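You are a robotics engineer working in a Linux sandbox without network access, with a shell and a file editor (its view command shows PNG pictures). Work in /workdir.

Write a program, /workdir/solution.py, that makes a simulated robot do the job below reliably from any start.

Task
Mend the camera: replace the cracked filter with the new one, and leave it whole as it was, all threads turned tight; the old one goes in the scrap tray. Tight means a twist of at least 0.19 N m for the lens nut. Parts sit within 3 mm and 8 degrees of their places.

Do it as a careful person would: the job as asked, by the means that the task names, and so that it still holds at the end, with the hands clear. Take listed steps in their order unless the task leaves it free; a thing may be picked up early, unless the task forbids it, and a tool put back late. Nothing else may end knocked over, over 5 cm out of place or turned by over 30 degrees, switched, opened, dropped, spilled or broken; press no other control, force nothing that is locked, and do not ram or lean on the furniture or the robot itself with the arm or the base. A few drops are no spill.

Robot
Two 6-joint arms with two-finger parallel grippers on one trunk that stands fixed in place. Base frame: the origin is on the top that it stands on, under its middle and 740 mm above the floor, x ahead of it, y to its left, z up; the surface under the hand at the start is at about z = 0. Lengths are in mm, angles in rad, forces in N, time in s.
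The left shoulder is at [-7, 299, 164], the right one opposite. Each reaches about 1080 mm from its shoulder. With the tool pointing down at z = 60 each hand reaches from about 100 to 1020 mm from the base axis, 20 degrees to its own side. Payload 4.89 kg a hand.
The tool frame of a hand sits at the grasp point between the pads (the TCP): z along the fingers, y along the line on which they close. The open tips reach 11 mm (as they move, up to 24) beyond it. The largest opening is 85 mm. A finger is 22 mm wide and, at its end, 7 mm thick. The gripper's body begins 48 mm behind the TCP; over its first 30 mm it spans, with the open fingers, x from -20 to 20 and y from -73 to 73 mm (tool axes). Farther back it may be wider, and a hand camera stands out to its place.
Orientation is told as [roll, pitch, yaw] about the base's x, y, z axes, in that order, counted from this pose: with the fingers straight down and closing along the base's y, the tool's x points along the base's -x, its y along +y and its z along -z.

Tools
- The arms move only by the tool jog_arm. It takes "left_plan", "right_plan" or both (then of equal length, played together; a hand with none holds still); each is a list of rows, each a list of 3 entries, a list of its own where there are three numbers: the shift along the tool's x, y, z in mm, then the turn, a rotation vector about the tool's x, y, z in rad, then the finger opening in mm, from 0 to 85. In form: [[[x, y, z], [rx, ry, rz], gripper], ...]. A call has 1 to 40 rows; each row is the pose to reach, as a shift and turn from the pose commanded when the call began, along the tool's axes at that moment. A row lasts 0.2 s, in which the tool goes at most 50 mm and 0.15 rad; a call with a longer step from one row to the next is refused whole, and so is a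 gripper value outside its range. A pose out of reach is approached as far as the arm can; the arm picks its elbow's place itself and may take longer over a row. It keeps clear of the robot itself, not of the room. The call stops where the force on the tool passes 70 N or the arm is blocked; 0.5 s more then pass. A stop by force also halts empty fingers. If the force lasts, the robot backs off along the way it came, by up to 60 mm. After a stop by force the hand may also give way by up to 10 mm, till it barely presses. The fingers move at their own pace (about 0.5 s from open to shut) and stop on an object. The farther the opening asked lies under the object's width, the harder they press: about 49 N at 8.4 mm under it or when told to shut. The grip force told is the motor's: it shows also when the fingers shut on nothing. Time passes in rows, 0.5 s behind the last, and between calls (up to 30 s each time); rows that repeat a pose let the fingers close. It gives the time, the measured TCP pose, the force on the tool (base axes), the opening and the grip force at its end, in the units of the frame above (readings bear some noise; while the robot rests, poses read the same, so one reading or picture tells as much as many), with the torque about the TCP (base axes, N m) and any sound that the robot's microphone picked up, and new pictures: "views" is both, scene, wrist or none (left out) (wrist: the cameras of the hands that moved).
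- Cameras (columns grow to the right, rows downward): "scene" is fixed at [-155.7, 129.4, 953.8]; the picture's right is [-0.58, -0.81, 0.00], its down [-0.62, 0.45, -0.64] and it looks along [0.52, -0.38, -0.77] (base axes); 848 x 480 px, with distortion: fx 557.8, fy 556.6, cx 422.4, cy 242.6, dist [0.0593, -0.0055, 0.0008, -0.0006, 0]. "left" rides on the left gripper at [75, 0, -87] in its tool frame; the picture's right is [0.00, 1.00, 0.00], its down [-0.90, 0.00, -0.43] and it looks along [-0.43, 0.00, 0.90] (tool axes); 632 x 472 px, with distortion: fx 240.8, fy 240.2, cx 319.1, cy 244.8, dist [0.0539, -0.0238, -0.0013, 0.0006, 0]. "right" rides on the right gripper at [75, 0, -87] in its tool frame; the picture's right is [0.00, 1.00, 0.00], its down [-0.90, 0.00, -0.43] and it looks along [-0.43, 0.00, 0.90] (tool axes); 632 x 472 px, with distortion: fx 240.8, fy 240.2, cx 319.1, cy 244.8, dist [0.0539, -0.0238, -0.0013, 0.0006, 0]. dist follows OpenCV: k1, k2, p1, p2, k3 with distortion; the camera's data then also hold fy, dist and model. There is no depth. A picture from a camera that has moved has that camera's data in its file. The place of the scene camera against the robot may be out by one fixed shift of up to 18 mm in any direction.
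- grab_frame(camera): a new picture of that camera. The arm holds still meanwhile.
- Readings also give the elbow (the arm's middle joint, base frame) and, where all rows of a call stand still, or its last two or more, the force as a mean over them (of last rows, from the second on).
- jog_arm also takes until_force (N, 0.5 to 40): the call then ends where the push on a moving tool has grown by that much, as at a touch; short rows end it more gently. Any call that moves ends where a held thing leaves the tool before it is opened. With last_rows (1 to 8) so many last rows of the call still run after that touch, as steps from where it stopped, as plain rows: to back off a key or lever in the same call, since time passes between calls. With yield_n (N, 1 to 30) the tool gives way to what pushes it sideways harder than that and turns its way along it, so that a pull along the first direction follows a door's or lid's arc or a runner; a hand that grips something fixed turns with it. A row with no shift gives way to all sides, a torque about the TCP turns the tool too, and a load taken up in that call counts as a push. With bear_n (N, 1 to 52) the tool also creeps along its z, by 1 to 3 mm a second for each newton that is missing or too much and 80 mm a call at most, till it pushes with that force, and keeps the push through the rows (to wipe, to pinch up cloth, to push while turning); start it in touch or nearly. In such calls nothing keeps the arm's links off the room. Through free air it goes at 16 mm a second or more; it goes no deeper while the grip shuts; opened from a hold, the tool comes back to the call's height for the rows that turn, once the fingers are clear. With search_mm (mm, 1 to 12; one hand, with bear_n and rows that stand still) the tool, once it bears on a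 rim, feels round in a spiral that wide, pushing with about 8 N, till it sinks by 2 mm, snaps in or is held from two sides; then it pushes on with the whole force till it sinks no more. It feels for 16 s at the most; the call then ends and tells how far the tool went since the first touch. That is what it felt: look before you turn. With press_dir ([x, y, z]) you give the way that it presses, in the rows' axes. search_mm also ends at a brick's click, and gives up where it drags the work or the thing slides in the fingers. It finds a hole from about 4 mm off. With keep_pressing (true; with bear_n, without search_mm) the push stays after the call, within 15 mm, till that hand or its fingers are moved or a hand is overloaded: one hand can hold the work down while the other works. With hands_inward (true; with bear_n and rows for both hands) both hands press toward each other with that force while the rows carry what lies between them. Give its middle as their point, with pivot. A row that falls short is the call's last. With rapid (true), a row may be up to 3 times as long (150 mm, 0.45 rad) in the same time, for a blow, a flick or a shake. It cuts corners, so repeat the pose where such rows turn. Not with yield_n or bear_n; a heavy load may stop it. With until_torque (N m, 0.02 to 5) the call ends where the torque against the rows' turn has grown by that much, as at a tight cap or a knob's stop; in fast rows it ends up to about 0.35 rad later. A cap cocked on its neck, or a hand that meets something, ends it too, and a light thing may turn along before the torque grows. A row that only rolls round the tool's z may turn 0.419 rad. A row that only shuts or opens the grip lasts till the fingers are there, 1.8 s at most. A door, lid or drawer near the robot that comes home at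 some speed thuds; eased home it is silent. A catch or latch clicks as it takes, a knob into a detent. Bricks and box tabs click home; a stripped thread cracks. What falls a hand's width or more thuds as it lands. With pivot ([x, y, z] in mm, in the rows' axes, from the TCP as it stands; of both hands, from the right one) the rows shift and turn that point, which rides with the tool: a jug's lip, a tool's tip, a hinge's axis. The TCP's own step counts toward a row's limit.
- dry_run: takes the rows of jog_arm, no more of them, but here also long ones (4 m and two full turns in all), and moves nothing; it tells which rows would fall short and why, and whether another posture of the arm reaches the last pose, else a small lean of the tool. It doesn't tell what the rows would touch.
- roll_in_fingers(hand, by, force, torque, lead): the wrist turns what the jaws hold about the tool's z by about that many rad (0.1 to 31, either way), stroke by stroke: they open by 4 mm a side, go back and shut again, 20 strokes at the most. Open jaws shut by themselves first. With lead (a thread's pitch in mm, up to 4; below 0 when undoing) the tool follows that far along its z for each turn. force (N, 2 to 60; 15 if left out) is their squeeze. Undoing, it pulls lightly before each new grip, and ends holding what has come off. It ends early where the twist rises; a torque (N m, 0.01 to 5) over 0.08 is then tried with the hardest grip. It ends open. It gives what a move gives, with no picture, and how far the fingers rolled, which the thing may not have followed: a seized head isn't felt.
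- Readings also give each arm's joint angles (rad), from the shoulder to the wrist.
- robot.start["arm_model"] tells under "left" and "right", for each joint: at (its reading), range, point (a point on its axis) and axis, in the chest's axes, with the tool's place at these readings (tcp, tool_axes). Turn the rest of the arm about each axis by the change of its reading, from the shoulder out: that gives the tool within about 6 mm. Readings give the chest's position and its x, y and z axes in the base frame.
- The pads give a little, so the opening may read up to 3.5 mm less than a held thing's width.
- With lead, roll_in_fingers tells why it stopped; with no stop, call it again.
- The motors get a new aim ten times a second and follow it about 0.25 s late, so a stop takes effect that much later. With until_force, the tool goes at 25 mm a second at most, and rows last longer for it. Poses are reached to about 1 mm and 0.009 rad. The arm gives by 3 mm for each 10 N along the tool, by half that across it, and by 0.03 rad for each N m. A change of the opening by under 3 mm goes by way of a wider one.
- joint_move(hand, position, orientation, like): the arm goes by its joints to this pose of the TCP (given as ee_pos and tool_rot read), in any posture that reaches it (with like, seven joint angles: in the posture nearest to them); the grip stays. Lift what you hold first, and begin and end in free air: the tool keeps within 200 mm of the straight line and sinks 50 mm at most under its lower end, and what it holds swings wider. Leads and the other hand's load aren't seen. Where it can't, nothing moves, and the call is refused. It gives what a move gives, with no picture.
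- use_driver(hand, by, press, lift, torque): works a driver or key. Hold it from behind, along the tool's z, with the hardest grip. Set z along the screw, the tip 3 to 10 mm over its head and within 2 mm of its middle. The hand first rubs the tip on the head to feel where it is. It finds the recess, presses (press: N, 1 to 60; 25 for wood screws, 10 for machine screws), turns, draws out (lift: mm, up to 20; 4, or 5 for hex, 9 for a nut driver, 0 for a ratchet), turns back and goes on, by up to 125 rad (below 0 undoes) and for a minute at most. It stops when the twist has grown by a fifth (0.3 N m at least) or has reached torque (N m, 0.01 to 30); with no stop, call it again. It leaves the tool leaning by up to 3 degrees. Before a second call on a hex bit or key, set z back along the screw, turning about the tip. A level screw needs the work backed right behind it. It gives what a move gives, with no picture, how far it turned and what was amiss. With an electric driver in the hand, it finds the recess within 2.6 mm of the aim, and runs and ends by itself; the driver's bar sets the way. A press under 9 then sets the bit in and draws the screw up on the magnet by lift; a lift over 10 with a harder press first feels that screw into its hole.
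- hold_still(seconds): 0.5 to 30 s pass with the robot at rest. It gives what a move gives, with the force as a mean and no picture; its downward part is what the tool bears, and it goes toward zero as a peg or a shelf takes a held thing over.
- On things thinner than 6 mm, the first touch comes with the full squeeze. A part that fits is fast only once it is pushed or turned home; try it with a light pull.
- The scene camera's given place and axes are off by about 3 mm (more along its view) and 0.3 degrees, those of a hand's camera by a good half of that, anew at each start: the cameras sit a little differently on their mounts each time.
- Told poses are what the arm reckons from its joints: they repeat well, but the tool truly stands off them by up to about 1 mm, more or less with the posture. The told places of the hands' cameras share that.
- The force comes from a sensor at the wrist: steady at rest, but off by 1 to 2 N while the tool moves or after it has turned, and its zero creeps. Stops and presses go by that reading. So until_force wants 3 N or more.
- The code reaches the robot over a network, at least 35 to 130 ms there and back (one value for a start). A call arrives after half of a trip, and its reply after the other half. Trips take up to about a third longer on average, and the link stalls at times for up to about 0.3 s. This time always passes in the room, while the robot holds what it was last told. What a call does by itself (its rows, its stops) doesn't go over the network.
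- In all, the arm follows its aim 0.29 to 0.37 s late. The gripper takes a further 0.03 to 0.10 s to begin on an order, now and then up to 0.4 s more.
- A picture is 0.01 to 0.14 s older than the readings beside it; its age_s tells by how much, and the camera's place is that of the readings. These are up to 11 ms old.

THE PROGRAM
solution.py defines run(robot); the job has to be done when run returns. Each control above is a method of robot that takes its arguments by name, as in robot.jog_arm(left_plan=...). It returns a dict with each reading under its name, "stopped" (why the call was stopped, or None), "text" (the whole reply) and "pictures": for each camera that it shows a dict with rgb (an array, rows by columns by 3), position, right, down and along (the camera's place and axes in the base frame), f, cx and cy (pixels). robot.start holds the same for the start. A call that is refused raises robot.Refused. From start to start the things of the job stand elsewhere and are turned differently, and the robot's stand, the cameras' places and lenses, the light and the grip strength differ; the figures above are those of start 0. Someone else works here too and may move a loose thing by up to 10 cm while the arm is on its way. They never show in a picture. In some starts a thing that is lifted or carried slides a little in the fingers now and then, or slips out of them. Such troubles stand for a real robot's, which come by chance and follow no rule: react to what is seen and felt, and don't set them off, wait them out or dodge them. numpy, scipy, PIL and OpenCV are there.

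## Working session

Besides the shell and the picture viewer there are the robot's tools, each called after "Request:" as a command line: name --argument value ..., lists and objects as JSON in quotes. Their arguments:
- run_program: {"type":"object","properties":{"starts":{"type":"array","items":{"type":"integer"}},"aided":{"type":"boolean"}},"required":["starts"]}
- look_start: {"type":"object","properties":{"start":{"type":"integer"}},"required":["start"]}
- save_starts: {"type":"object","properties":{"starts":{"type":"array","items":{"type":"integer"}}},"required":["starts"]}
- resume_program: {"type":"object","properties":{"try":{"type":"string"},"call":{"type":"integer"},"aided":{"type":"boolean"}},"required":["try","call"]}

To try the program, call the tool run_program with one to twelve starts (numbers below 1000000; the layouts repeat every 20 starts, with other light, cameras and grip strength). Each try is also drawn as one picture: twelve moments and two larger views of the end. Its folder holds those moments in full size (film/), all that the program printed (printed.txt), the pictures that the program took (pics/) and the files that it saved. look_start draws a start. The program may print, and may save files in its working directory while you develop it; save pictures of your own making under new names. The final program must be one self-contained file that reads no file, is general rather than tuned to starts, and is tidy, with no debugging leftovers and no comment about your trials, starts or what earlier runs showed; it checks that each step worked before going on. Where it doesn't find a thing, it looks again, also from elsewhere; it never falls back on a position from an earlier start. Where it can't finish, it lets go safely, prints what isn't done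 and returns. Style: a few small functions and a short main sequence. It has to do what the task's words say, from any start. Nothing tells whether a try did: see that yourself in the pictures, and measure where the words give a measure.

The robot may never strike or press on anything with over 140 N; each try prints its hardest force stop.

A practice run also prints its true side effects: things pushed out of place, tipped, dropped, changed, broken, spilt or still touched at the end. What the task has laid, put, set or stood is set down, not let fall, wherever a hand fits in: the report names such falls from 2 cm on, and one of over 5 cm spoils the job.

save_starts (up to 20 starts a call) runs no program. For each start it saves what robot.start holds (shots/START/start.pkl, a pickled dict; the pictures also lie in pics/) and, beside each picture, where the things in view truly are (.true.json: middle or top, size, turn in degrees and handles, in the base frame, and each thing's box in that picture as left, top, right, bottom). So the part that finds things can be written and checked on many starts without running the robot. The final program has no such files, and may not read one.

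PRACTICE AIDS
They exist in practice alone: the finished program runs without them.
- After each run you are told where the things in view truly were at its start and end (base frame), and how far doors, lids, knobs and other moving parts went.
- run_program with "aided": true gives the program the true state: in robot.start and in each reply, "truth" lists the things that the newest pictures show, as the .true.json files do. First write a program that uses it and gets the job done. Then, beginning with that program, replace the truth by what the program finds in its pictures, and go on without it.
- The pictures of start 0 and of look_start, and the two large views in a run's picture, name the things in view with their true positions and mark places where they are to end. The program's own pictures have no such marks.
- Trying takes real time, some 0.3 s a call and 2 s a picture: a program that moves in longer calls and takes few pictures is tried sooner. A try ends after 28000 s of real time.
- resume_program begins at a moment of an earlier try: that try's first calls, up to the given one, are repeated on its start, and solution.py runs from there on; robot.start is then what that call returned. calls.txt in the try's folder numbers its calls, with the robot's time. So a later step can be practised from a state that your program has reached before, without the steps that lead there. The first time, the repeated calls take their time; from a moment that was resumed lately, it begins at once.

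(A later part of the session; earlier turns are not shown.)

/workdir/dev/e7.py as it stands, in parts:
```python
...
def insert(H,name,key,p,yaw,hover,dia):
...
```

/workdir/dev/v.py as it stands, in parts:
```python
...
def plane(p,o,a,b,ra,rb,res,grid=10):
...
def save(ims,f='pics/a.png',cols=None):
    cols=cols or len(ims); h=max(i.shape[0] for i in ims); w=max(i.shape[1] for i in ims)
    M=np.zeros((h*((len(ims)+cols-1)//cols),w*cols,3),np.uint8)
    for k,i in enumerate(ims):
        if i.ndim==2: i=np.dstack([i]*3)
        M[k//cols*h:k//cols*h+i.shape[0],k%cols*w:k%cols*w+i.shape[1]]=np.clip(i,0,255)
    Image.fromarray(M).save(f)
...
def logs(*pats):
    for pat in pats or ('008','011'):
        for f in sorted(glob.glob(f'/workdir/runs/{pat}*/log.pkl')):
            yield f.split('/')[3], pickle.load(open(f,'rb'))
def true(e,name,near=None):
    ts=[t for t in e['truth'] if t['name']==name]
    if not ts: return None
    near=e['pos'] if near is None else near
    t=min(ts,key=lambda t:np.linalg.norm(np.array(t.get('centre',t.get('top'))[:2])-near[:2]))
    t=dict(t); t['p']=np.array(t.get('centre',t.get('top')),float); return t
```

```bash
cd /workdir && cat src/p1_vision.py
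```

```text
# ---------------------------------------------------------------- seeing

class View:
    """A hand camera's picture with its geometry, and the cues that the finders use."""

    def __init__(self, picture, tcp, tool_axes, mount=np.zeros(6)):
        self.picture, self.tcp, self.tool_axes = picture, tcp, tool_axes
        self.remount(mount)
        rgb = cv2.GaussianBlur(np.asarray(picture["rgb"], np.float32), (0, 0), 0.7) + 6
        cast = np.median((rgb / rgb.mean(2, keepdims=True))[:len(rgb) // 2:3, ::3], axis=(0, 1))
        red, green, blue = np.moveaxis(rgb / cast, 2, 0)
        self.grey = (red + green + blue) / 3
        self.value = np.maximum(np.maximum(red, green), blue)
        self.teal = np.maximum(green - red - np.abs(green - blue), 0) / self.grey
        self.red = (red - np.maximum(green, blue)) / self.grey
        self.blue = (blue - np.maximum(red, green)) / self.grey

    def remount(self, mount):
        """Correct the told place and axes by a shift and a turn, both in the tool's axes."""
        told = np.array([self.picture[axis] for axis in ("right", "down", "along")]).T
        self.eye = np.array(self.picture["position"]) + self.tool_axes @ mount[:3]
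        self.axes = Rotation.from_rotvec(self.tool_axes @ mount[3:]).as_matrix() @ told

    def pixels(self, points):
        lens = self.picture
        x, y, z = np.moveaxis((points - self.eye) @ self.axes, -1, 0)
        x, y = x / np.maximum(z, 5), y / np.maximum(z, 5)
        k1, k2, p1, p2, k3 = lens["dist"]
        r2 = np.minimum(x * x + y * y, 3)
        gain = 1 + r2 * (k1 + r2 * (k2 + r2 * k3)) + np.clip(2 * (p1 * y + p2 * x), -0.1, 0.1)
        return np.stack([lens["cx"] + lens["f"] * (x * gain + p2 * r2),
                         lens["cy"] + lens["fy"] * (y * gain + p1 * r2)], -1)

    def rays(self, pixels):
        lens = self.picture
        matrix = np.array([[lens["f"], 0, lens["cx"]], [0, lens["fy"], lens["cy"]], [0, 0, 1]])
        flat = cv2.undistortPoints(pixels.reshape(-1, 1, 2), matrix, np.array(lens["dist"], float))
        return np.c_[flat[:, 0], np.ones(len(flat))] @ self.axes.T

    def sample(self, cue, points):
        """The cue's values at a two-dimensional array of points."""
        where = self.pixels(points).astype(np.float32)
        return cv2.remap(cue, where, None, cv2.INTER_LINEAR, borderMode=cv2.BORDER_REPLICATE)

    def shows(self, points, hidden_by=(), margin=3.0):
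        """Which points lie in the picture, ahead of the fingers and beside the given boxes."""
        mask = np.zeros(self.grey.shape, np.float32)
        finger_row = int(self.pixels(self.tcp + self.tool_axes @ [13, 0, 25])[1])
        mask[2:finger_row, 2:-2] = 1
        for box in hidden_by:
            outline = cv2.convexHull(self.pixels(box.corners(margin)).astype(np.int32))
            cv2.fillConvexPoly(mask, outline, 0)
        return self.sample(mask, points) > 0.99


def level_grid(centre, z, reach, step):
    """Points of a level square round a place; rows run along x and columns along y."""
    steps = np.arange(-int(reach / step), int(reach / step) + 1) * step
    x, y = np.meshgrid(centre[0] + steps, centre[1] + steps, indexing="ij")
    return np.stack([x, y, np.full(x.shape, float(z))], -1)


def ring_mask(inner, outer):
    radius = np.linalg.norm(level_grid((0, 0), 0, outer, 1), axis=-1)
    return (radius >= inner) & (radius <= outer)


def mean_under(image, mask):
    return cv2.filter2D(image, -1, mask.astype(np.float32) / mask.sum())


def peaks(score, grid, least, spacing):
    """Points of the grid where the score has a high enough peak, the best first."""
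    tops = (score == ndimage.maximum_filter(score, spacing)) & (score > least)
    return grid[tops][np.argsort(-score[tops])]


@dataclass
class Outline:
    """Edge points of a part, with outward normals and the cue that changes across them."""
    points: np.ndarray
    normals: np.ndarray
    cue: str
    rises: int            # +1 if the cue rises outward, -1 if it falls, 0 if it may do either
    wall: float = 0.0     # the edge shows this much lower on the side that faces the camera

    @staticmethod
    def circle(radius, z, cue, rises, wall=0.0):
        angles = np.linspace(0, 2 * np.pi, 60, endpoint=False)
        normals = np.c_[np.cos(angles), np.sin(angles), 0 * angles]
        return Outline(normals * radius + [0, 0, z], normals, cue, rises, wall)

    @staticmethod
    def oblong(size, z, cue, rises, wall=0.0):
        x, y = size[0] / 2, size[1] / 2
        rows = [[s * x, t, z, s, 0, 0] for s in (1, -1) for t in np.arange(3 - y, y - 2, 3)]
        rows += [[t, s * y, z, 0, s, 0] for s in (1, -1) for t in np.arange(3 - x, x - 2, 2)]
        return Outline(np.array(rows)[:, :3], np.array(rows)[:, 3:], cue, rises, wall)


BORE = Outline.circle(BORE_RADIUS, NUT_SIZE[2], "grey", 1)
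NUT_RIM = Outline.circle(12.6, NUT_SIZE[2], "grey", 0)
GLASS = Outline.circle(GLASS_RADIUS, FILTER_SIZE[2], "teal", -1)
PLATE = Outline.oblong(BLOCK_SIZE, PLATE_TOP, "value", 1, PLATE_THICKNESS)


def edge_offsets(view, outline, pose, reach):
    """How far out each edge point really shows, how clearly, and how the pose would move it."""
    arms, normals = outline.points @ turn(pose[3]).T, outline.normals @ turn(pose[3]).T
    points = arms + pose[:3]
    points[:, 2] -= outline.wall * (np.sum((view.eye - points) * normals, 1) > 0)
    steps = np.arange(-reach, reach + 0.01, 0.1)
    profiles = view.sample(getattr(view, outline.cue), points[:, None] + steps[:, None] * normals[:, None])
    if outline.cue != "teal":
        profiles = profiles / profiles.mean(1, keepdims=True)
    slopes = 10 * ndimage.gaussian_filter1d(profiles, 3, axis=1, order=1, mode="nearest")
    slopes = slopes * outline.rises if outline.rises else np.abs(slopes)
    sight = points - view.eye
    effect = np.c_[normals[:, :2], -np.sum(sight * normals, 1) / sight[:, 2], np.cross(arms, normals)[:, 2]]
    return steps[slopes.argmax(1)], np.clip(slopes.max(1) / 0.04, 0, 1) ** 2, effect


def fit_outline(views, outline, pose, reach=3.0, free_height=False):
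    """Lay an outline on the edges in the views. Gives the pose and the share of it that fits."""
    pose = np.array(pose, float)
    stiffness = np.diag([1e-3, 1e-3, 1e-3 if free_height else 1e9, 1.0])
    for tolerance in np.geomspace(reach, 0.5, 6):
        found = [edge_offsets(view, outline, pose, tolerance + 1.2) for view in views]
        offsets, clear, effect = (np.concatenate(column) for column in zip(*found))
        weighted = effect.T * clear / (1 + (offsets / tolerance) ** 2) ** 2
        change = np.linalg.solve(weighted @ effect + stiffness, weighted @ offsets)
        pose += change
    return pose, float(np.mean(clear * (np.abs(offsets - effect @ change) < 0.7)))


def find_nuts(view, around, reach, hidden_by=()):
    """Upright nuts with their foot as high as `around`: a dark bore in an even, round face."""
    grid = level_grid(around, around[2] + NUT_SIZE[2], reach + 12, 1.0)
    grey = view.sample(view.grey, grid)
    face = cv2.erode(cv2.blur(grey, (3, 3)), ring_mask(6, 9).astype(np.uint8))
    score = (1 - mean_under(grey, ring_mask(0, 3)) / face) * view.shows(grid, hidden_by)
    nuts = []
    for x, y, _ in peaks(score, grid, 0.1, 9)[:6]:
        pose, share = fit_outline([view], BORE, [x, y, around[2], 0], 1.2)
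        if share > 0.7 and apart(pose, around) < reach * 1.5:
            nuts.append(pose)
    return nuts


def find_filters(view, around, reach, hidden_by=()):
    """Upright filters with their foot as high as `around`: a teal disc of the right size."""
    grid = level_grid(around, around[2] + FILTER_SIZE[2], reach + 20, 2.0)
    teal = np.minimum(view.sample(view.teal, grid), 0.3)
    score = mean_under(teal, ring_mask(0, 6.5)) - 2 * mean_under(teal, ring_mask(8.5, 10))
    filters = []
    for x, y, _ in peaks(score * view.shows(grid, hidden_by), grid, 0.07, 13)[:4]:
        pose, share = fit_outline([view], GLASS, [x, y, around[2], 0])
        if share > 0.4 and apart(pose, around) < reach * 1.5:
            filters.append(pose)
    return filters


def crack_contrast(view, pose):
    """How strongly thin, pale lines stand out of a filter's glass."""
    grey = view.sample(view.grey, level_grid(pose, pose[2] + FILTER_SIZE[2], 10, 0.5))
    lines = cv2.morphologyEx(grey, cv2.MORPH_TOPHAT, ring_mask(0, 4).astype(np.uint8))
    return float(np.percentile((lines / grey)[ring_mask(0, 20)], 90))


def find_dark_oblongs(view, around, z, size, reach, hidden_by=()):
    """Rough [x, y, yaw] of dark oblongs on a lighter ground at the height z, the best first."""
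    step = 3.0
    grid = level_grid(around, z, reach + 90, step)
    grey, shown = view.sample(view.grey, grid), view.shows(grid, hidden_by)
    ground = cv2.blur(cv2.morphologyEx(grey, cv2.MORPH_CLOSE, np.ones((41, 41), np.uint8)), (21, 21))
    dark = np.clip(3.2 - 4 * grey / ground, 0, 1)
    yaws, scores = np.radians(np.arange(-90, 90, 5)), []
    for yaw in yaws:
        outside = Box.standing([0, 0, -500, yaw], (*size[:2], 1000)).distance(level_grid((0, 0), 0, 105, step))
        scores.append(mean_under(dark * shown, outside < 0) - mean_under(dark, (outside > 5) & (outside < 22)))
    grid[..., 2] = yaws[np.argmax(scores, 0)]
    return peaks(np.max(scores, 0), grid, 0.3, 25)


def find_blocks(view, around, reach, hidden_by=()):
    """The upright lens block with its foot as high as `around`, by the outline of its plate."""
    blocks = []
    for x, y, yaw in find_dark_oblongs(view, around, around[2] + PLATE_TOP, BLOCK_SIZE, reach, hidden_by)[:3]:
        pose, _ = fit_outline([view], PLATE, [x, y, around[2], yaw], 10.0)
        pose, share = fit_outline([view], PLATE, pose, free_height=True)
        if share > 0.5 and abs(pose[2] - around[2]) < 6:
            blocks.append(fit_outline([view], PLATE, [*pose[:2], around[2], pose[3]], 1.5)[0])
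    return blocks


def find_trays(view, around, reach, hidden_by=()):
    """The red tray, if all of it is in view."""
    grid = level_grid(around, TRAY_SIZE[2] - 4, reach + 80, 2.0)
    shown = view.shows(grid, hidden_by)
    red = ndimage.binary_opening((view.sample(view.red, grid) > 0.3) & shown, iterations=2)
    labels, count = ndimage.label(ndimage.binary_fill_holes(red))
    trays = []
    for label in range(1, count + 1):
        (x, y), (a, b), angle = cv2.minAreaRect(grid[labels == label][:, :2].astype(np.float32))
        if np.abs(np.sort([a, b]) - TRAY_SIZE[:2]).max() < 16:
            trays.append(np.array([x, y, 0, np.radians(angle + 90 * (a > b))]))
    return trays


def find_bodies(view, around, reach, hidden_by=()):
    """Rough poses of the whole camera: a dark oblong with blue sides."""
    bodies = []
    for x, y, yaw in find_dark_oblongs(view, around, BODY_SIZE[2], BODY_SIZE, reach, hidden_by)[:3]:
        if np.mean(view.sample(view.blue, level_grid((x, y), BODY_SIZE[2], 80, 2.0)) > 0.2) > 0.02:
            bodies.append(np.array([x, y, 0, yaw]))
    return bodies


def matched_points(first, second):
    """Points in space of the corners that show in two views taken a little apart."""
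    images = [np.clip(view.grey * 140 / np.median(view.grey), 0, 255).astype(np.uint8) for view in (first, second)]
    corners = cv2.goodFeaturesToTrack(images[0], 700, 0.01, 4)
    moved, tracked, _ = cv2.calcOpticalFlowPyrLK(*images, corners, None, winSize=(13, 13), maxLevel=4)
    a, b = first.rays(corners), second.rays(moved)
    across = np.cross(a, b)
    size = np.maximum(np.linalg.norm(across, axis=1), 1e-6)
    base = second.eye - first.eye
    points = first.eye + a * (np.sum(np.cross(base, b) * across, 1) / size ** 2)[:, None]
    return points[(tracked[:, 0] == 1) & (np.abs(across @ base) / size < 2)]


def find_leaflet(points):
    """The leaning leaflet as a thin box, from points in space on its print; None if not seen."""
    points = points[(points[:, 2] > 15) & (points[:, 2] < LEAFLET_LENGTH)]
    best = []
    for yaw in np.radians(np.arange(-60, 60)):
        local = points @ turn(yaw, LEAFLET_LEAN)
        near = np.abs(local[:, 0, None] - local[::5, 0]) < 5
        if near.size and near.sum(0).max() > len(best):
            best, axes = local[near[:, near.sum(0).argmax()]], turn(yaw, LEAFLET_LEAN)
    if len(best) < 80:
        return None
    across = np.sort(best[:, 1])
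    ends = np.searchsorted(across, across + LEAFLET_WIDTH)
    first = np.argmax(ends - np.arange(len(across)))
    right, left = across[first], across[ends[first] - 1]
    depth = np.median(best[:, 0])
    centre = [depth, (left + right) / 2, depth * np.tan(LEAFLET_LEAN) + LEAFLET_LENGTH / 2]
    return Box(axes @ centre, axes, np.array([3, LEAFLET_WIDTH - (left - right) / 2, LEAFLET_LENGTH / 2]))


def stud_pose(camera, side, z=NUT_Z):
    return np.array([*(camera[:3] + turn(camera[3]) @ [0, side * STUD_OFFSET, z]), camera[3]])


def calibrate(views, camera):
    """From views of both seated nuts, how the hand camera sits and where the camera stands."""
    seen = []
    for view in views:
        for side in (1, -1):
            for nut in find_nuts(view, stud_pose(camera, side), 10)[:1]:
                seen.append((view, side, view.pixels(raised(nut[:3], NUT_SIZE[2]))))

    def misses(values):
        for view in views:
            view.remount(values[4:])
        pixels = [view.pixels(stud_pose(values[:4], side, NUT_Z + NUT_SIZE[2])[:3]) - pixel
                  for view, side, pixel in seen]
        return np.r_[np.ravel(pixels) / 0.3, values[2] / 0.5, values[4:7] / 2, values[7:] / 0.004]

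    if len(seen) < 2 * len(views) - 2:
        return None
    result = least_squares(misses, np.r_[camera, np.zeros(6)], x_scale="jac", loss="soft_l1")
    return (result.x[:4], result.x[4:]) if np.median(np.abs(result.fun)) < 3 else None
```

```bash
cd /workdir && cat dev/lib1.py dev/e7.py
```

```text
import numpy as np, cv2, pickle
from scipy.spatial.transform import Rotation
TOOL_DOWN = np.diag([-1.0, 1.0, -1.0])
def tool_axes(rpy): return Rotation.from_euler('xyz', rpy).as_matrix() @ TOOL_DOWN
def wrap(a): return (a + np.pi) % (2*np.pi) - np.pi
class Hand:
    def __init__(s, robot, side):
        s.robot, s.side, s.r = robot, side, robot.start
        s.sign = 1 if side == 'left' else -1
        s.base = np.array([60, 420.*s.sign])
        s.opening = min(85., s.width) if s.r[side+'_finger_force']<3 else s.width-8
    pos = property(lambda s: np.array(s.r[s.side + '_ee_pos'], float))
    axes = property(lambda s: tool_axes(s.r[s.side + '_tool_rot']))
    width = property(lambda s: s.r[s.side + '_gripper_width'])
    force = property(lambda s: np.array(s.r[s.side + '_contact_force'], float))
    @property
    def yaw(s):
        q = s.r[s.side+'_joint angles']; rough = s.sign*(q[6]-q[0])
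        return rough + wrap(s.r[s.side+'_tool_rot'][2]-rough)
    def show(s, tag):
        r=s.r; k=s.side
        print(tag, k[0], 't',r['time_s'], 'p', r[k+'_ee_pos'], 'r', r[k+'_tool_rot'], 'F', r[k+'_contact_force'], 'Tz', r[k+'_torque'][2], 'w', r[k+'_gripper_width'], 'g', r[k+'_finger_force'], 'stop', (r['stopped'] or '')[:90])
        extra=[l for l in r['text'].split('\n') if not l.startswith(('time_s','left_','right_','chest','left joints','right joints','stopped'))]
        if extra: print('     ', ' | '.join(extra)[:300])
    def jog(s, rows, **kw):
        s.r = s.robot.jog_arm(**{s.side + '_plan': rows}, **kw); return s.r
    def row(s, p, yaw):
        w = Rotation.from_matrix(s.axes.T @ tool_axes([0,0,yaw])).as_rotvec()
        if abs(yaw-s.yaw) > 2 and w[2]*(s.yaw-yaw) < 0: w *= 1-2*np.pi/np.linalg.norm(w)
        return [(s.axes.T@(np.array(p,float)-s.pos)).tolist(), w.tolist(), float(s.opening)]
    def go(s, p, yaw=None, opening=None, step=45., **kw):
        if opening is not None: s.opening = opening
        yaw = s.yaw if yaw is None else yaw
        a = np.append(s.pos, s.yaw); b = np.append(p, yaw)
        n = int(max(1, np.ceil(np.linalg.norm((b-a)[:3])/step), np.ceil(abs(b[3]-a[3])/0.14)))
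        rows = [s.row(q[:3], q[3]) for q in np.linspace(a, b, n+1)[1:]]
        return s.jog(rows+rows[-1:], **kw)
    def dry(s, way):
        return s.robot.dry_run(**{s.side+'_plan':[s.row(p,y) for p,y in way]})['text'].replace('\n',' ')[:150]
    def fingers(s, g):
        s.opening = g; return s.jog([[[0,0,0],[0,0,0],float(g)]])
    def pic(s, tag=''):
        r = s.robot.grab_frame(camera=s.side); p = r['pictures'][s.side]
        for t in r.get('truth',[]): TRUTH[t['name']]=t
        LOG.append(dict(tag=tag, side=s.side, pic=p, pos=s.pos, axes=s.axes, yaw=s.yaw, width=s.width, truth=r.get('truth')))
        return r
TRUTH={}; LOG=[]
import sys
def rz(a): return Rotation.from_euler('z', a).as_matrix()
def box(xy, yaw, size, z0=0): return (np.array([*xy[:2], z0+size[2]/2]), rz(yaw), np.array(size)/2)
def leaflet_box(front, yaw):
    A = rz(yaw) @ Rotation.from_euler('y', np.radians(27)).as_matrix()
    half = np.array([2,210,149.])
    return (np.array([*front,0.])+A@[2,0,149], A, half)
def hand_spheres(H, p, yaw, opening):
    w = opening/2
    S = [(0,s*y,z,r) for s in (1,-1) for y,z,r in ((w+4,14,11),(w+6,-6,13),(w+18,-32,17),(w+25,-55,19),(54,-72,21))]
    S += [(0,0,-70,28),(0,0,-110,42),(0,0,-170,48),(80,0,-100,23),(55,0,-112,18),(-45,0,-98,26),(0,0,-242,60)]
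    S = np.array(S,float); p=np.atleast_2d(p).astype(float)
    C = p[:,None]+S[:,:3]@tool_axes([0,0,yaw]).T
    d = p[:,:2]-H.base; a = np.arctan2(d[:,1],d[:,0])+H.sign*np.arcsin(np.minimum(1,127/np.hypot(*d.T)))
    u = np.stack([np.cos(a),np.sin(a),0*a],-1); v = H.sign*np.stack([-np.sin(a),np.cos(a),0*a],-1)
    W = np.stack([p+[0,0,242]-100*u+k*v for k in (0,70,140)],1)
    return np.concatenate([C,W],1), np.append(S[:,3],[50,50,55])
def clearance(C, r, boxes):
    out = np.full(len(C), 1e3)
    for c,A,h in boxes:
        q = np.abs((C-c)@A)-h
        out = np.minimum(out,(np.linalg.norm(np.maximum(q,0),axis=-1)+np.minimum(q.max(-1),0)-r).min(-1))
    return out
def room(H,p,yaw,opening,boxes,block=False):
    C,r = hand_spheres(H,p,yaw,opening)
    L = [(0,y,36,30) for y in (-48,0,48)] if block else [(0,0,18,16)]
    L=np.array(L,float)
    C = np.concatenate([C,np.atleast_2d(p)[:,None]+L[:,:3]@tool_axes([0,0,yaw]).T],1)
    return clearance(C,np.append(r,L[:,3]),boxes)
YAWS=np.radians([0,-30,30,-60,60,-90,90,-120,-150])
W={}
def others(*names): return [b for k,b in W.items() if k not in names]
def spot(H,src,z,opening,block=False):
    P=np.array([(x,y,z) for x in range(80,460,10) for y in range(-350,351,10)],float)
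    P=P[(np.hypot(*(P[:,:2]-H.base).T)>275)&(P[:,0]<W['body'][0][0]+170)]
    best=None
    for yaw in YAWS[:7]:
        c=room(H,P,yaw,opening,others(),block)
        s=np.minimum(c,40)*10-np.hypot(*(P[:,:2]-src[:2]).T)-20*abs(yaw)
        i=s.argmax()
        if best is None or s[i]>best[0]: best=(s[i],P[i],yaw,c[i])
    print('spot',best); return best[1],best[2]
def best_yaw(H,p,opening,*skip):
    s=[min(room(H,p,y,opening,others(*skip))[0],30)-2*abs(y) for y in YAWS]
    print('yaws',np.round(s))
    for i in np.argsort(s)[::-1]:
        y=YAWS[i]; t=H.dry([([*H.pos[:2],155],H.yaw),([170,p[1],155],y),([*p[:2],155],y),(p,y)]); print('dry',y,t)
        if 'every' in t: return y
    return YAWS[int(np.argmax(s))]
class Lost(Exception): pass
def travel(H,p,yaw,z=155,held=False):
    way=[[*H.pos[:2],z]] if abs(H.pos[2]-z)>5 else []
    yaws=[H.yaw]*len(way)
    line=np.linspace(H.pos[:2],p[:2],20)
    if np.hypot(*line.T).min()<min(110,np.hypot(*line[0])-3,np.hypot(*line[-1])-3):
        way.append([170,line[10,1],z]); yaws.append(yaw)
    way.append([*p[:2],z]); yaws.append(yaw)
    for q,y in zip(way,yaws):
        H.go(q,y); H.show('travel')
        if held: check(H)
def check(H):
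    if H.r[H.side+'_finger_force']<5: raise Lost()
def things(r,name): return [t for t in r['truth'] if t['name']==name]
def where(r,name,near):
    ts=things(r,name)
    t=min(ts,key=lambda t:np.linalg.norm(np.array(t.get('centre',t.get('top'))[:2])-near[:2]))
    print('   T',name,t.get('centre',t.get('top')),t['yaw'],t.get('tilt'))
    return np.array(t.get('centre',t.get('top'))), np.radians(t['yaw'])
def exact(H,p,yaw=None):
    for _ in range(3):
        H.go(p,yaw)
        if np.linalg.norm(H.pos-p)<0.5: break
def lower(H,p,yaw):
    H.go(p+[0,0,14],yaw); H.show('near'); check(H)
    H.go(p-[0,0,6],yaw,step=3,until_force=5); H.show('touch'); check(H)
def park_part(H,name,key,z,opening,size,block=False):
    p,yaw=spot(H,H.pos,z,opening,block)
    travel(H,p,yaw,held=True); where(H.pic('over spot '+key),name,H.pos)
    lower(H,p,yaw); H.fingers(opening)
    W[key]=box(p,yaw+np.pi/2,size); return p,yaw
def fetch(H,name,key,p,z,dia,yaw=None):
    opening=dia+22
    H.opening=opening
    for _ in range(3):
        y=best_yaw(H,np.array([*p[:2],z]),opening,key) if yaw is None else yaw
        travel(H,p,y); p,a=where(H.pic('far '+key),name,p)
        H.go([*p[:2],z+45],y); q,a=where(H.pic('near '+key),name,p)
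        if np.linalg.norm(q-p)>5: p=q; continue
        H.go([*p[:2],z+10],y); exact(H,np.array([*p[:2],z]),y); H.fingers(dia-8); H.show('grip')
        if H.r[H.side+'_finger_force']>5: break
        H.fingers(opening)
    where(H.pic('gripped '+key),name,p); del W[key]
    return a
def insert(H,name,key,p,yaw,hover,dia):
    travel(H,p,yaw,held=True); exact(H,p+[0,0,hover],yaw); H.show('hover'); check(H)
    q,a=where(H.pic('hover '+key),name,p)
    p=p+[*(p-q)[:2],0]
    H.go(p-[0,0,4],yaw,step=3,until_force=5); H.show('touch'); check(H)
    where(H.pic('touch '+key),name,p)
    if H.pos[2]>p[2]+1.5:
        H.jog([[[0,0,0],[0,0,0],float(H.opening)]]*4,bear_n=8,search_mm=4); H.show('search')
        where(H.pic('searched '+key),name,p)
def job(robot):
    R = Hand(robot,'right'); H = L = Hand(robot,'left')
    for t in robot.start['truth']: TRUTH[t['name']]=t
    for A in (R,L):
        A.go([*A.pos[:2],390]); A.go([370,A.sign*330,390])
    R.go([380,-560,390],-0.5); R.go([230,-760,380],-1.2); R.go([-150,-850,380],-2.1)
    for p in ([290,120,380],[230,120,380],[230,-90,380],[290,-90,380]):
        L.go(p,0); L.pic('survey')
    c=np.array(TRUTH['lens block']['centre'][:2]); f=np.array(TRUTH['new filter']['centre'])
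    t=TRUTH['scrap tray']; tray=np.array(t.get('centre',t.get('top')))
    lf=TRUTH['leaflet']; a=np.radians(lf['yaw']+90)
    W.update(body=box(c,0,(66,144,95)),foot=box(c,0,(100,190,8)),lens=box(c,0,(36,36,118)),tray=box(tray,np.radians(t['yaw']),(110,90,22)),
             new=box(f,0,(34,34,14)),post=box((-15,0),0,(170,100,135)),pole=box((-40,0),0,(110,40,900)),
             leaflet=leaflet_box(np.array(lf['centre'][:2])-96*np.array([np.cos(a),np.sin(a)]),a))
    L.go([*c,260],0); L.pic('high')
    for yaw,z in ((1.57,175),(0,150),(-1.57,175)):
        L.go([*c,z],yaw); L.pic('cal')
    nuts={'nutL':c+[0,56],'nutR':c-[0,56]}; at={}
    try:
        for key,n in nuts.items():
            H.opening=38; travel(H,n,-1.57); H.go([*n,120]); H.go([*n,106],step=5,until_force=8); H.show('at nut')
            for i in range(6):
                H.r=robot.roll_in_fingers(hand=H.side,by=-31,force=30,lead=-1.0,torque=0.8); H.show('roll')
                if H.width<28: break
                H.opening=38; H.go([*n,H.pos[2]])
            H.opening=17; where(H.pic('off '+key),'lens nut',n)
            H.go(H.pos+[0,0,15],step=5,until_force=10); H.show('lift'); check(H)
            at[key]=park_part(H,'lens nut',key,26,48,(26,26,15))
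        H.opening=56; travel(H,c,0); H.pic('bare block'); H.go([*c,125]); exact(H,np.array([*c,110.]),0); H.fingers(27); H.show('grip lens')
        where(H.pic('gripped seated block'),'lens block',c)
        H.go(H.pos+[0,0,22],step=5,until_force=15); H.show('lift'); check(H)
        at['block']=park_part(H,'lens block','block',51,56,(138,52,59),True)
        travel(H,c,0); H.pic('far old'); H.go([*c,125],0,50); p,_=where(H.pic('near old'),'cracked filter',c)
        H.go([*p[:2],96]); exact(H,np.array([*p[:2],86.5])); H.fingers(26); H.show('grip old'); where(H.pic('gripped old'),'cracked filter',c)
        y=best_yaw(H,np.array([*tray[:2],32]),46,'tray')
        travel(H,tray,y,held=True); r=H.pic('over tray'); tray,a=where(r,'scrap tray',tray); where(r,'cracked filter',tray)
        W['tray']=box(tray,a,(110,90,22))
        H.go([*tray[:2],100],y); tray,a=where(H.pic('near tray'),'scrap tray',tray)
        lower(H,np.array([*tray[:2],32.5]),y); H.fingers(46); H.go([*tray[:2],110]); where(H.pic('in tray'),'cracked filter',tray)
        fetch(H,'new filter','new',f,28.5,34)
        insert(H,'new filter','new',np.array([*c,86.5]),0,16,34); H.fingers(48); H.go([*c,125]); where(H.pic('placed new'),'new filter',c)
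        a=fetch(H,'lens block','block',at['block'][0],51,36,at['block'][1])
        insert(H,'lens block','block',np.array([*c,110.]),H.yaw+wrap(-np.pi/2-a),30,36); H.fingers(56); H.go([*c,155]); where(H.pic('placed block'),'lens block',c)
        for key,n in nuts.items():
            fetch(H,'lens nut',key,at[key][0],26,26)
            insert(H,'lens nut',key,np.array([*n,112.]),0,18,26)
            for i in range(6):
                H.r=robot.roll_in_fingers(hand=H.side,by=31,force=15,lead=1.0,torque=0.3); H.show('roll')
                if H.r['stopped']: break
                H.opening=38; H.go([*n,H.pos[2]])
            where(H.pic('tight '+key),'lens nut',n)
            H.opening=38; H.go([*n,106]); bias=H.r[H.side+'_torque'][2]; H.fingers(0)
            T=[]
            for k in range(24):
                H.jog([[[0,0,0],[0,0,0.025],0.]]); T.append(round(H.r[H.side+'_torque'][2]-bias,2))
                if len(T)>2 and np.mean(T[-3:])>0.26: break
            print('twist',T)
            H.fingers(38); H.go([*n,140]); where(H.pic('done '+key),'lens nut',n)
        H.go([*H.pos[:2],250]); H.go([*c,260],0); H.pic('end')
        return 'done'
    except Lost:
        H.show('LOST'); print(H.r['text']); r=H.pic('lost'); H.fingers(85); H.go([*H.pos[:2],200]); r=H.pic('lost'); print(r['truth'])
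        return 'LOST after '+LOG[-3]['tag']
def run(robot):
    out=sys.stdout; sys.stdout=open('trace.txt','w')
    try: res=job(robot)
    finally:
        sys.stdout.close(); sys.stdout=out; pickle.dump(LOG,open('log.pkl','wb'))
    print(res)
```

```bash
cd /workdir && cat dev/t1.py dev/v.py dev/mont.py
```

```text
import sys,time; sys.path.insert(0,'dev')
from v import *
exec(open('src/p0_head.py').read()+open('src/p1_vision.py').read())
np.set_printoptions(precision=1,suppress=True,linewidth=200)
def V(e,m=np.zeros(6)): return View(e['pic'],e['pos'],e['axes'],m)
POST=[Box.standing([-15,0,0,0],(170,100,135))]
M={}
for n,L in logs():
    t0=time.time()
    S=[V(e) for e in L[:4]]
    pts=np.vstack([matched_points(S[0],S[1]),matched_points(S[2],S[3])])
    lf=find_leaflet(pts); t=true(L[0],'leaflet'); a=np.radians(t['yaw']+90)
    foot=lf.centre-lf.axes[:,2]*lf.half[2]
    c=true(L[4],'lens block')['p']
    bs=[find_bodies(v,(230,0),400,[lf]) for v in S]
    tr=[find_trays(v,(230,0),450,[lf]) for v in S]; tt=true(L[2],'scrap tray')['p']
    fl=[len(find_filters(v,(230,0,0),450,[lf])) for v in S]
    cam=np.median([b[0] for b in bs if b],0)
    r=calibrate([V(e) for e in L[5:8]],cam)
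    if r: M[n]=r
    print(n[4:],'leaf',(foot-t['p']*[1,1,0])@turn(a),round(np.degrees(np.arctan2(-lf.axes[0,1],lf.axes[1,1])-a)),round(lf.half[1]),'body',[len(b) for b in bs],round(max(apart(b[0],c) for b in bs if b)),'tray',[round(apart(x[0],tt)) if x else None for x in tr],fl,
      r and np.r_[r[0][:3]-c*[1,1,0],np.degrees(r[0][3])], r and r[1][:3])
pickle.dump(M,open('dev/mounts.pkl','wb')); print(time.time()-t0)
import json, numpy as np, cv2
from PIL import Image
def load(f):
    f=f[:-4] if f.endswith('.png') else f
    d=json.load(open(f+'.json'))
    for k in ('position','right','down','along','dist'): d[k]=np.array(d[k],float)
    d['rgb']=np.array(Image.open(f+'.png').convert('RGB')); return d
def project(p,P):
    q=np.asarray(P,float)-p['position']; z=np.maximum(q@p['along'],1e-3)
    x,y=q@p['right']/z,q@p['down']/z
    k1,k2,p1,p2,k3=p['dist']; r=np.minimum(x*x+y*y,3)
    g=1+r*(k1+r*(k2+r*k3))
    return np.stack([p['f']*(x*g+2*p1*x*y+p2*(r+2*x*x))+p['cx'],p['fy']*(y*g+p1*(r+2*y*y)+2*p2*x*y)+p['cy']],-1)
def plane(p,o,a,b,ra,rb,res,grid=10):
    A,B=np.meshgrid(np.arange(*ra,res),np.arange(*rb,res))
    P=np.array(o,float)+A[...,None]*np.array(a,float)+B[...,None]*np.array(b,float)
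    uv=project(p,P).astype(np.float32)
    im=cv2.remap(p['rgb'],uv[...,0],uv[...,1],cv2.INTER_CUBIC)
    if grid:
        for u in range(int(np.ceil(ra[0]/grid))*grid,ra[1],grid):
            for v in range(int(np.ceil(rb[0]/grid))*grid,rb[1],grid):
                c=(255,0,0) if (u==0 or v==0) else (0,255,0) if (u%50==0 or v%50==0) else (255,255,0)
                cv2.circle(im,(int(round((u-ra[0])/res)),int(round((v-rb[0])/res))),1,c,-1)
    return im
def save(ims,f='pics/a.png',cols=None):
    cols=cols or len(ims); h=max(i.shape[0] for i in ims); w=max(i.shape[1] for i in ims)
    M=np.zeros((h*((len(ims)+cols-1)//cols),w*cols,3),np.uint8)
    for k,i in enumerate(ims):
        if i.ndim==2: i=np.dstack([i]*3)
        M[k//cols*h:k//cols*h+i.shape[0],k%cols*w:k%cols*w+i.shape[1]]=np.clip(i,0,255)
    Image.fromarray(M).save(f)
import pickle,glob
def logs(*pats):
    for pat in pats or ('008','011'):
        for f in sorted(glob.glob(f'/workdir/runs/{pat}*/log.pkl')):
            yield f.split('/')[3], pickle.load(open(f,'rb'))
def true(e,name,near=None):
    ts=[t for t in e['truth'] if t['name']==name]
    if not ts: return None
    near=e['pos'] if near is None else near
    t=min(ts,key=lambda t:np.linalg.norm(np.array(t.get('centre',t.get('top'))[:2])-near[:2]))
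    t=dict(t); t['p']=np.array(t.get('centre',t.get('top')),float); return t
import sys,glob
from PIL import Image, ImageDraw
out,cols,scale=sys.argv[1],int(sys.argv[2]),float(sys.argv[3])
fs=sys.argv[4:]
ims=[Image.open(f).convert('RGB') for f in fs]
w=int(632*scale);h=int(472*scale)
rows=(len(ims)+cols-1)//cols
M=Image.new('RGB',(w*cols,h*rows))
for i,im in enumerate(ims):
    s=min(w/im.width,h/im.height)
    t=im.resize((int(im.width*s),int(im.height*s)),Image.LANCZOS)
    ImageDraw.Draw(t).text((2,2),fs[i].replace('runs/','').replace('/pics',''),fill=(255,0,0))
    M.paste(t,(w*(i%cols),h*(i//cols)))
M.save(out)
```

View /workdir/start0/pics/000_scene.png

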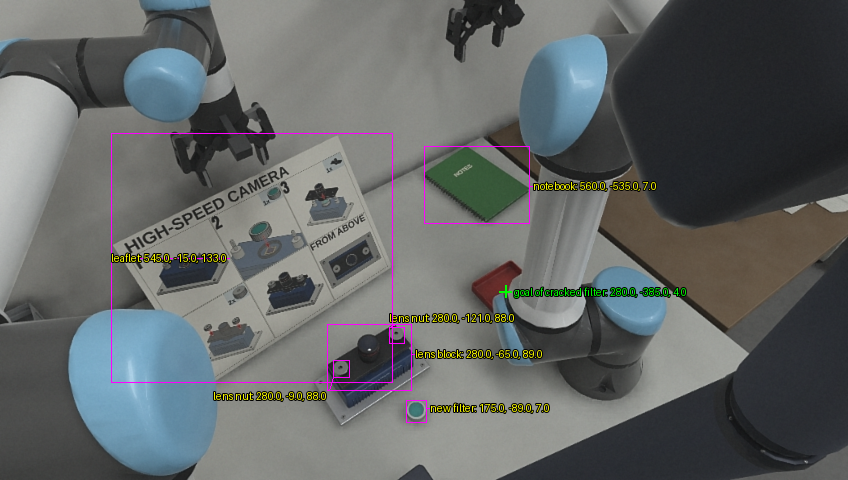

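```bash
cd /workdir && cat > dev/s1.py <<'E'
import sys; sys.path.insert(0,'dev')
from v import *
for n,L in logs('011_start22'):
    print([ (i,e['tag']) for i,e in enumerate(L)])
    save([e['pic']['rgb'] for e in L[2:8]],cols=3)
E
python3 dev/s1.py
```

```text
[(0, 'survey'), (1, 'survey'), (2, 'survey'), (3, 'survey'), (4, 'high'), (5, 'cal'), (6, 'cal'), (7, 'cal'), (8, 'off nutL'), (9, 'over spot nutL'), (10, 'off nutR'), (11, 'over spot nutR'), (12, 'bare block'), (13, 'gripped seated block'), (14, 'over spot block'), (15, 'far old'), (16, 'near old'), (17, 'gripped old'), (18, 'over tray'), (19, 'near tray'), (20, 'in tray'), (21, 'far new'), (22, 'near new'), (23, 'gripped new'), (24, 'hover new'), (25, 'touch new'), (26, 'placed new'), (27, 'far block'), (28, 'near block'), (29, 'gripped block'), (30, 'hover block'), (31, 'touch block'), (32, 'placed block'), (33, 'far nutL'), (34, 'near nutL'), (35, 'gripped nutL'), (36, 'hover nutL'), (37, 'touch nutL'), (38, 'tight nutL'), (39, 'done nutL'), (40, 'far nutR'), (41, 'near nutR'), (42, 'gripped nutR'), (43, 'hover nutR'), (44, 'touch nutR'), (45, 'tight nutR'), (46, 'done nutR'), (47, 'end')]
```

View /workdir/pics/a.png

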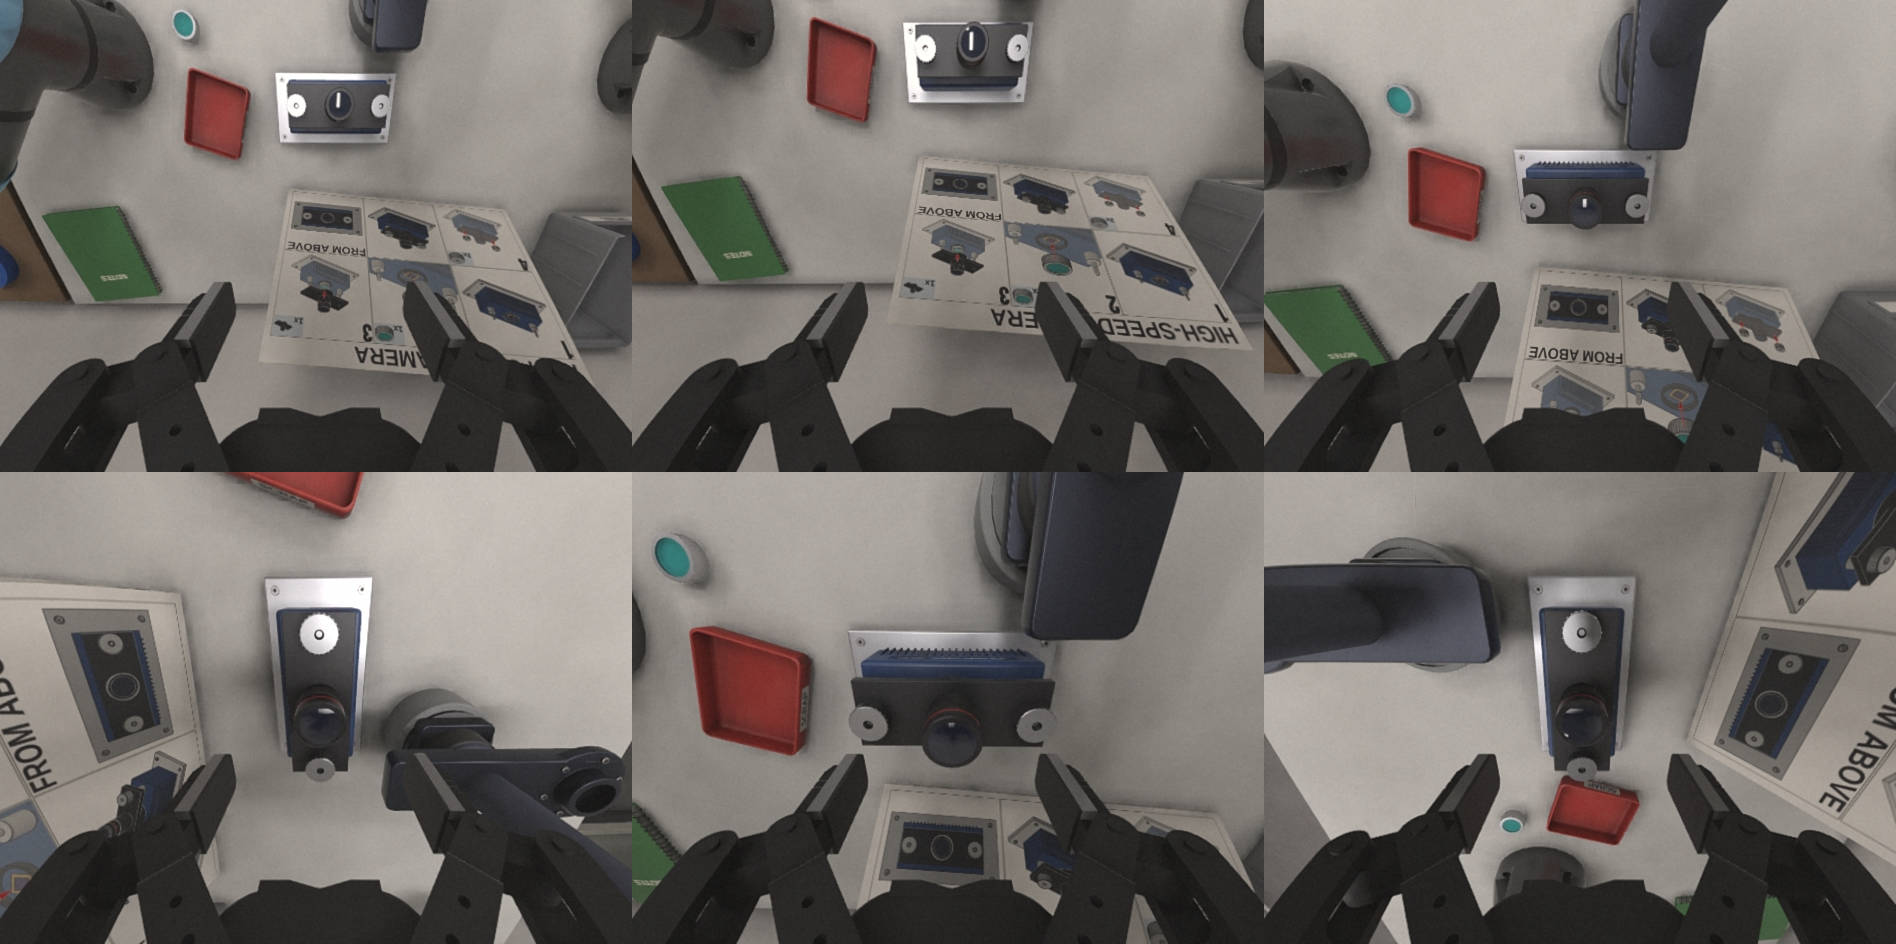

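```bash
cd /workdir && cat > dev/s1.py <<'E'
import sys; sys.path.insert(0,'dev')
from v import *
ims=[]
for n,L in logs():
    row=[]
    c=true(L[4],'lens block')['p']
    def crop(e,near):
        t=true(e,'lens nut',near) if e else None
        if t is None: return np.zeros((100,100,3),np.uint8)
        return plane(e['pic'],t['p']+[0,0,7.5],[0,1,0],[1,0,0],(-25,25),(-25,25),0.5,0)
    T={e['tag']:e for e in L}
    row=[crop(L[2],c+[0,56,0]),crop(L[4],c+[0,56,0]),crop(L[5],c-[0,56,0]),crop(L[5],c+[0,56,0]),crop(L[6],c+[0,56,0])]
    for k in ('far nutL','near nutL','gripped nutL','hover nutL','touch nutL','tight nutL','done nutL'):
        e=T.get(k); row.append(crop(e,e['pos'] if e else None))
    e=T.get('far nutL')
    for k in ('over spot block','far old','over tray','far new'):
        row.append(crop(T.get(k) if e else None,e['pos'] if e else None))
    ims+=row
save(ims[:16*12],cols=16)
E
python3 dev/s1.py
```

```text
(no output)
```

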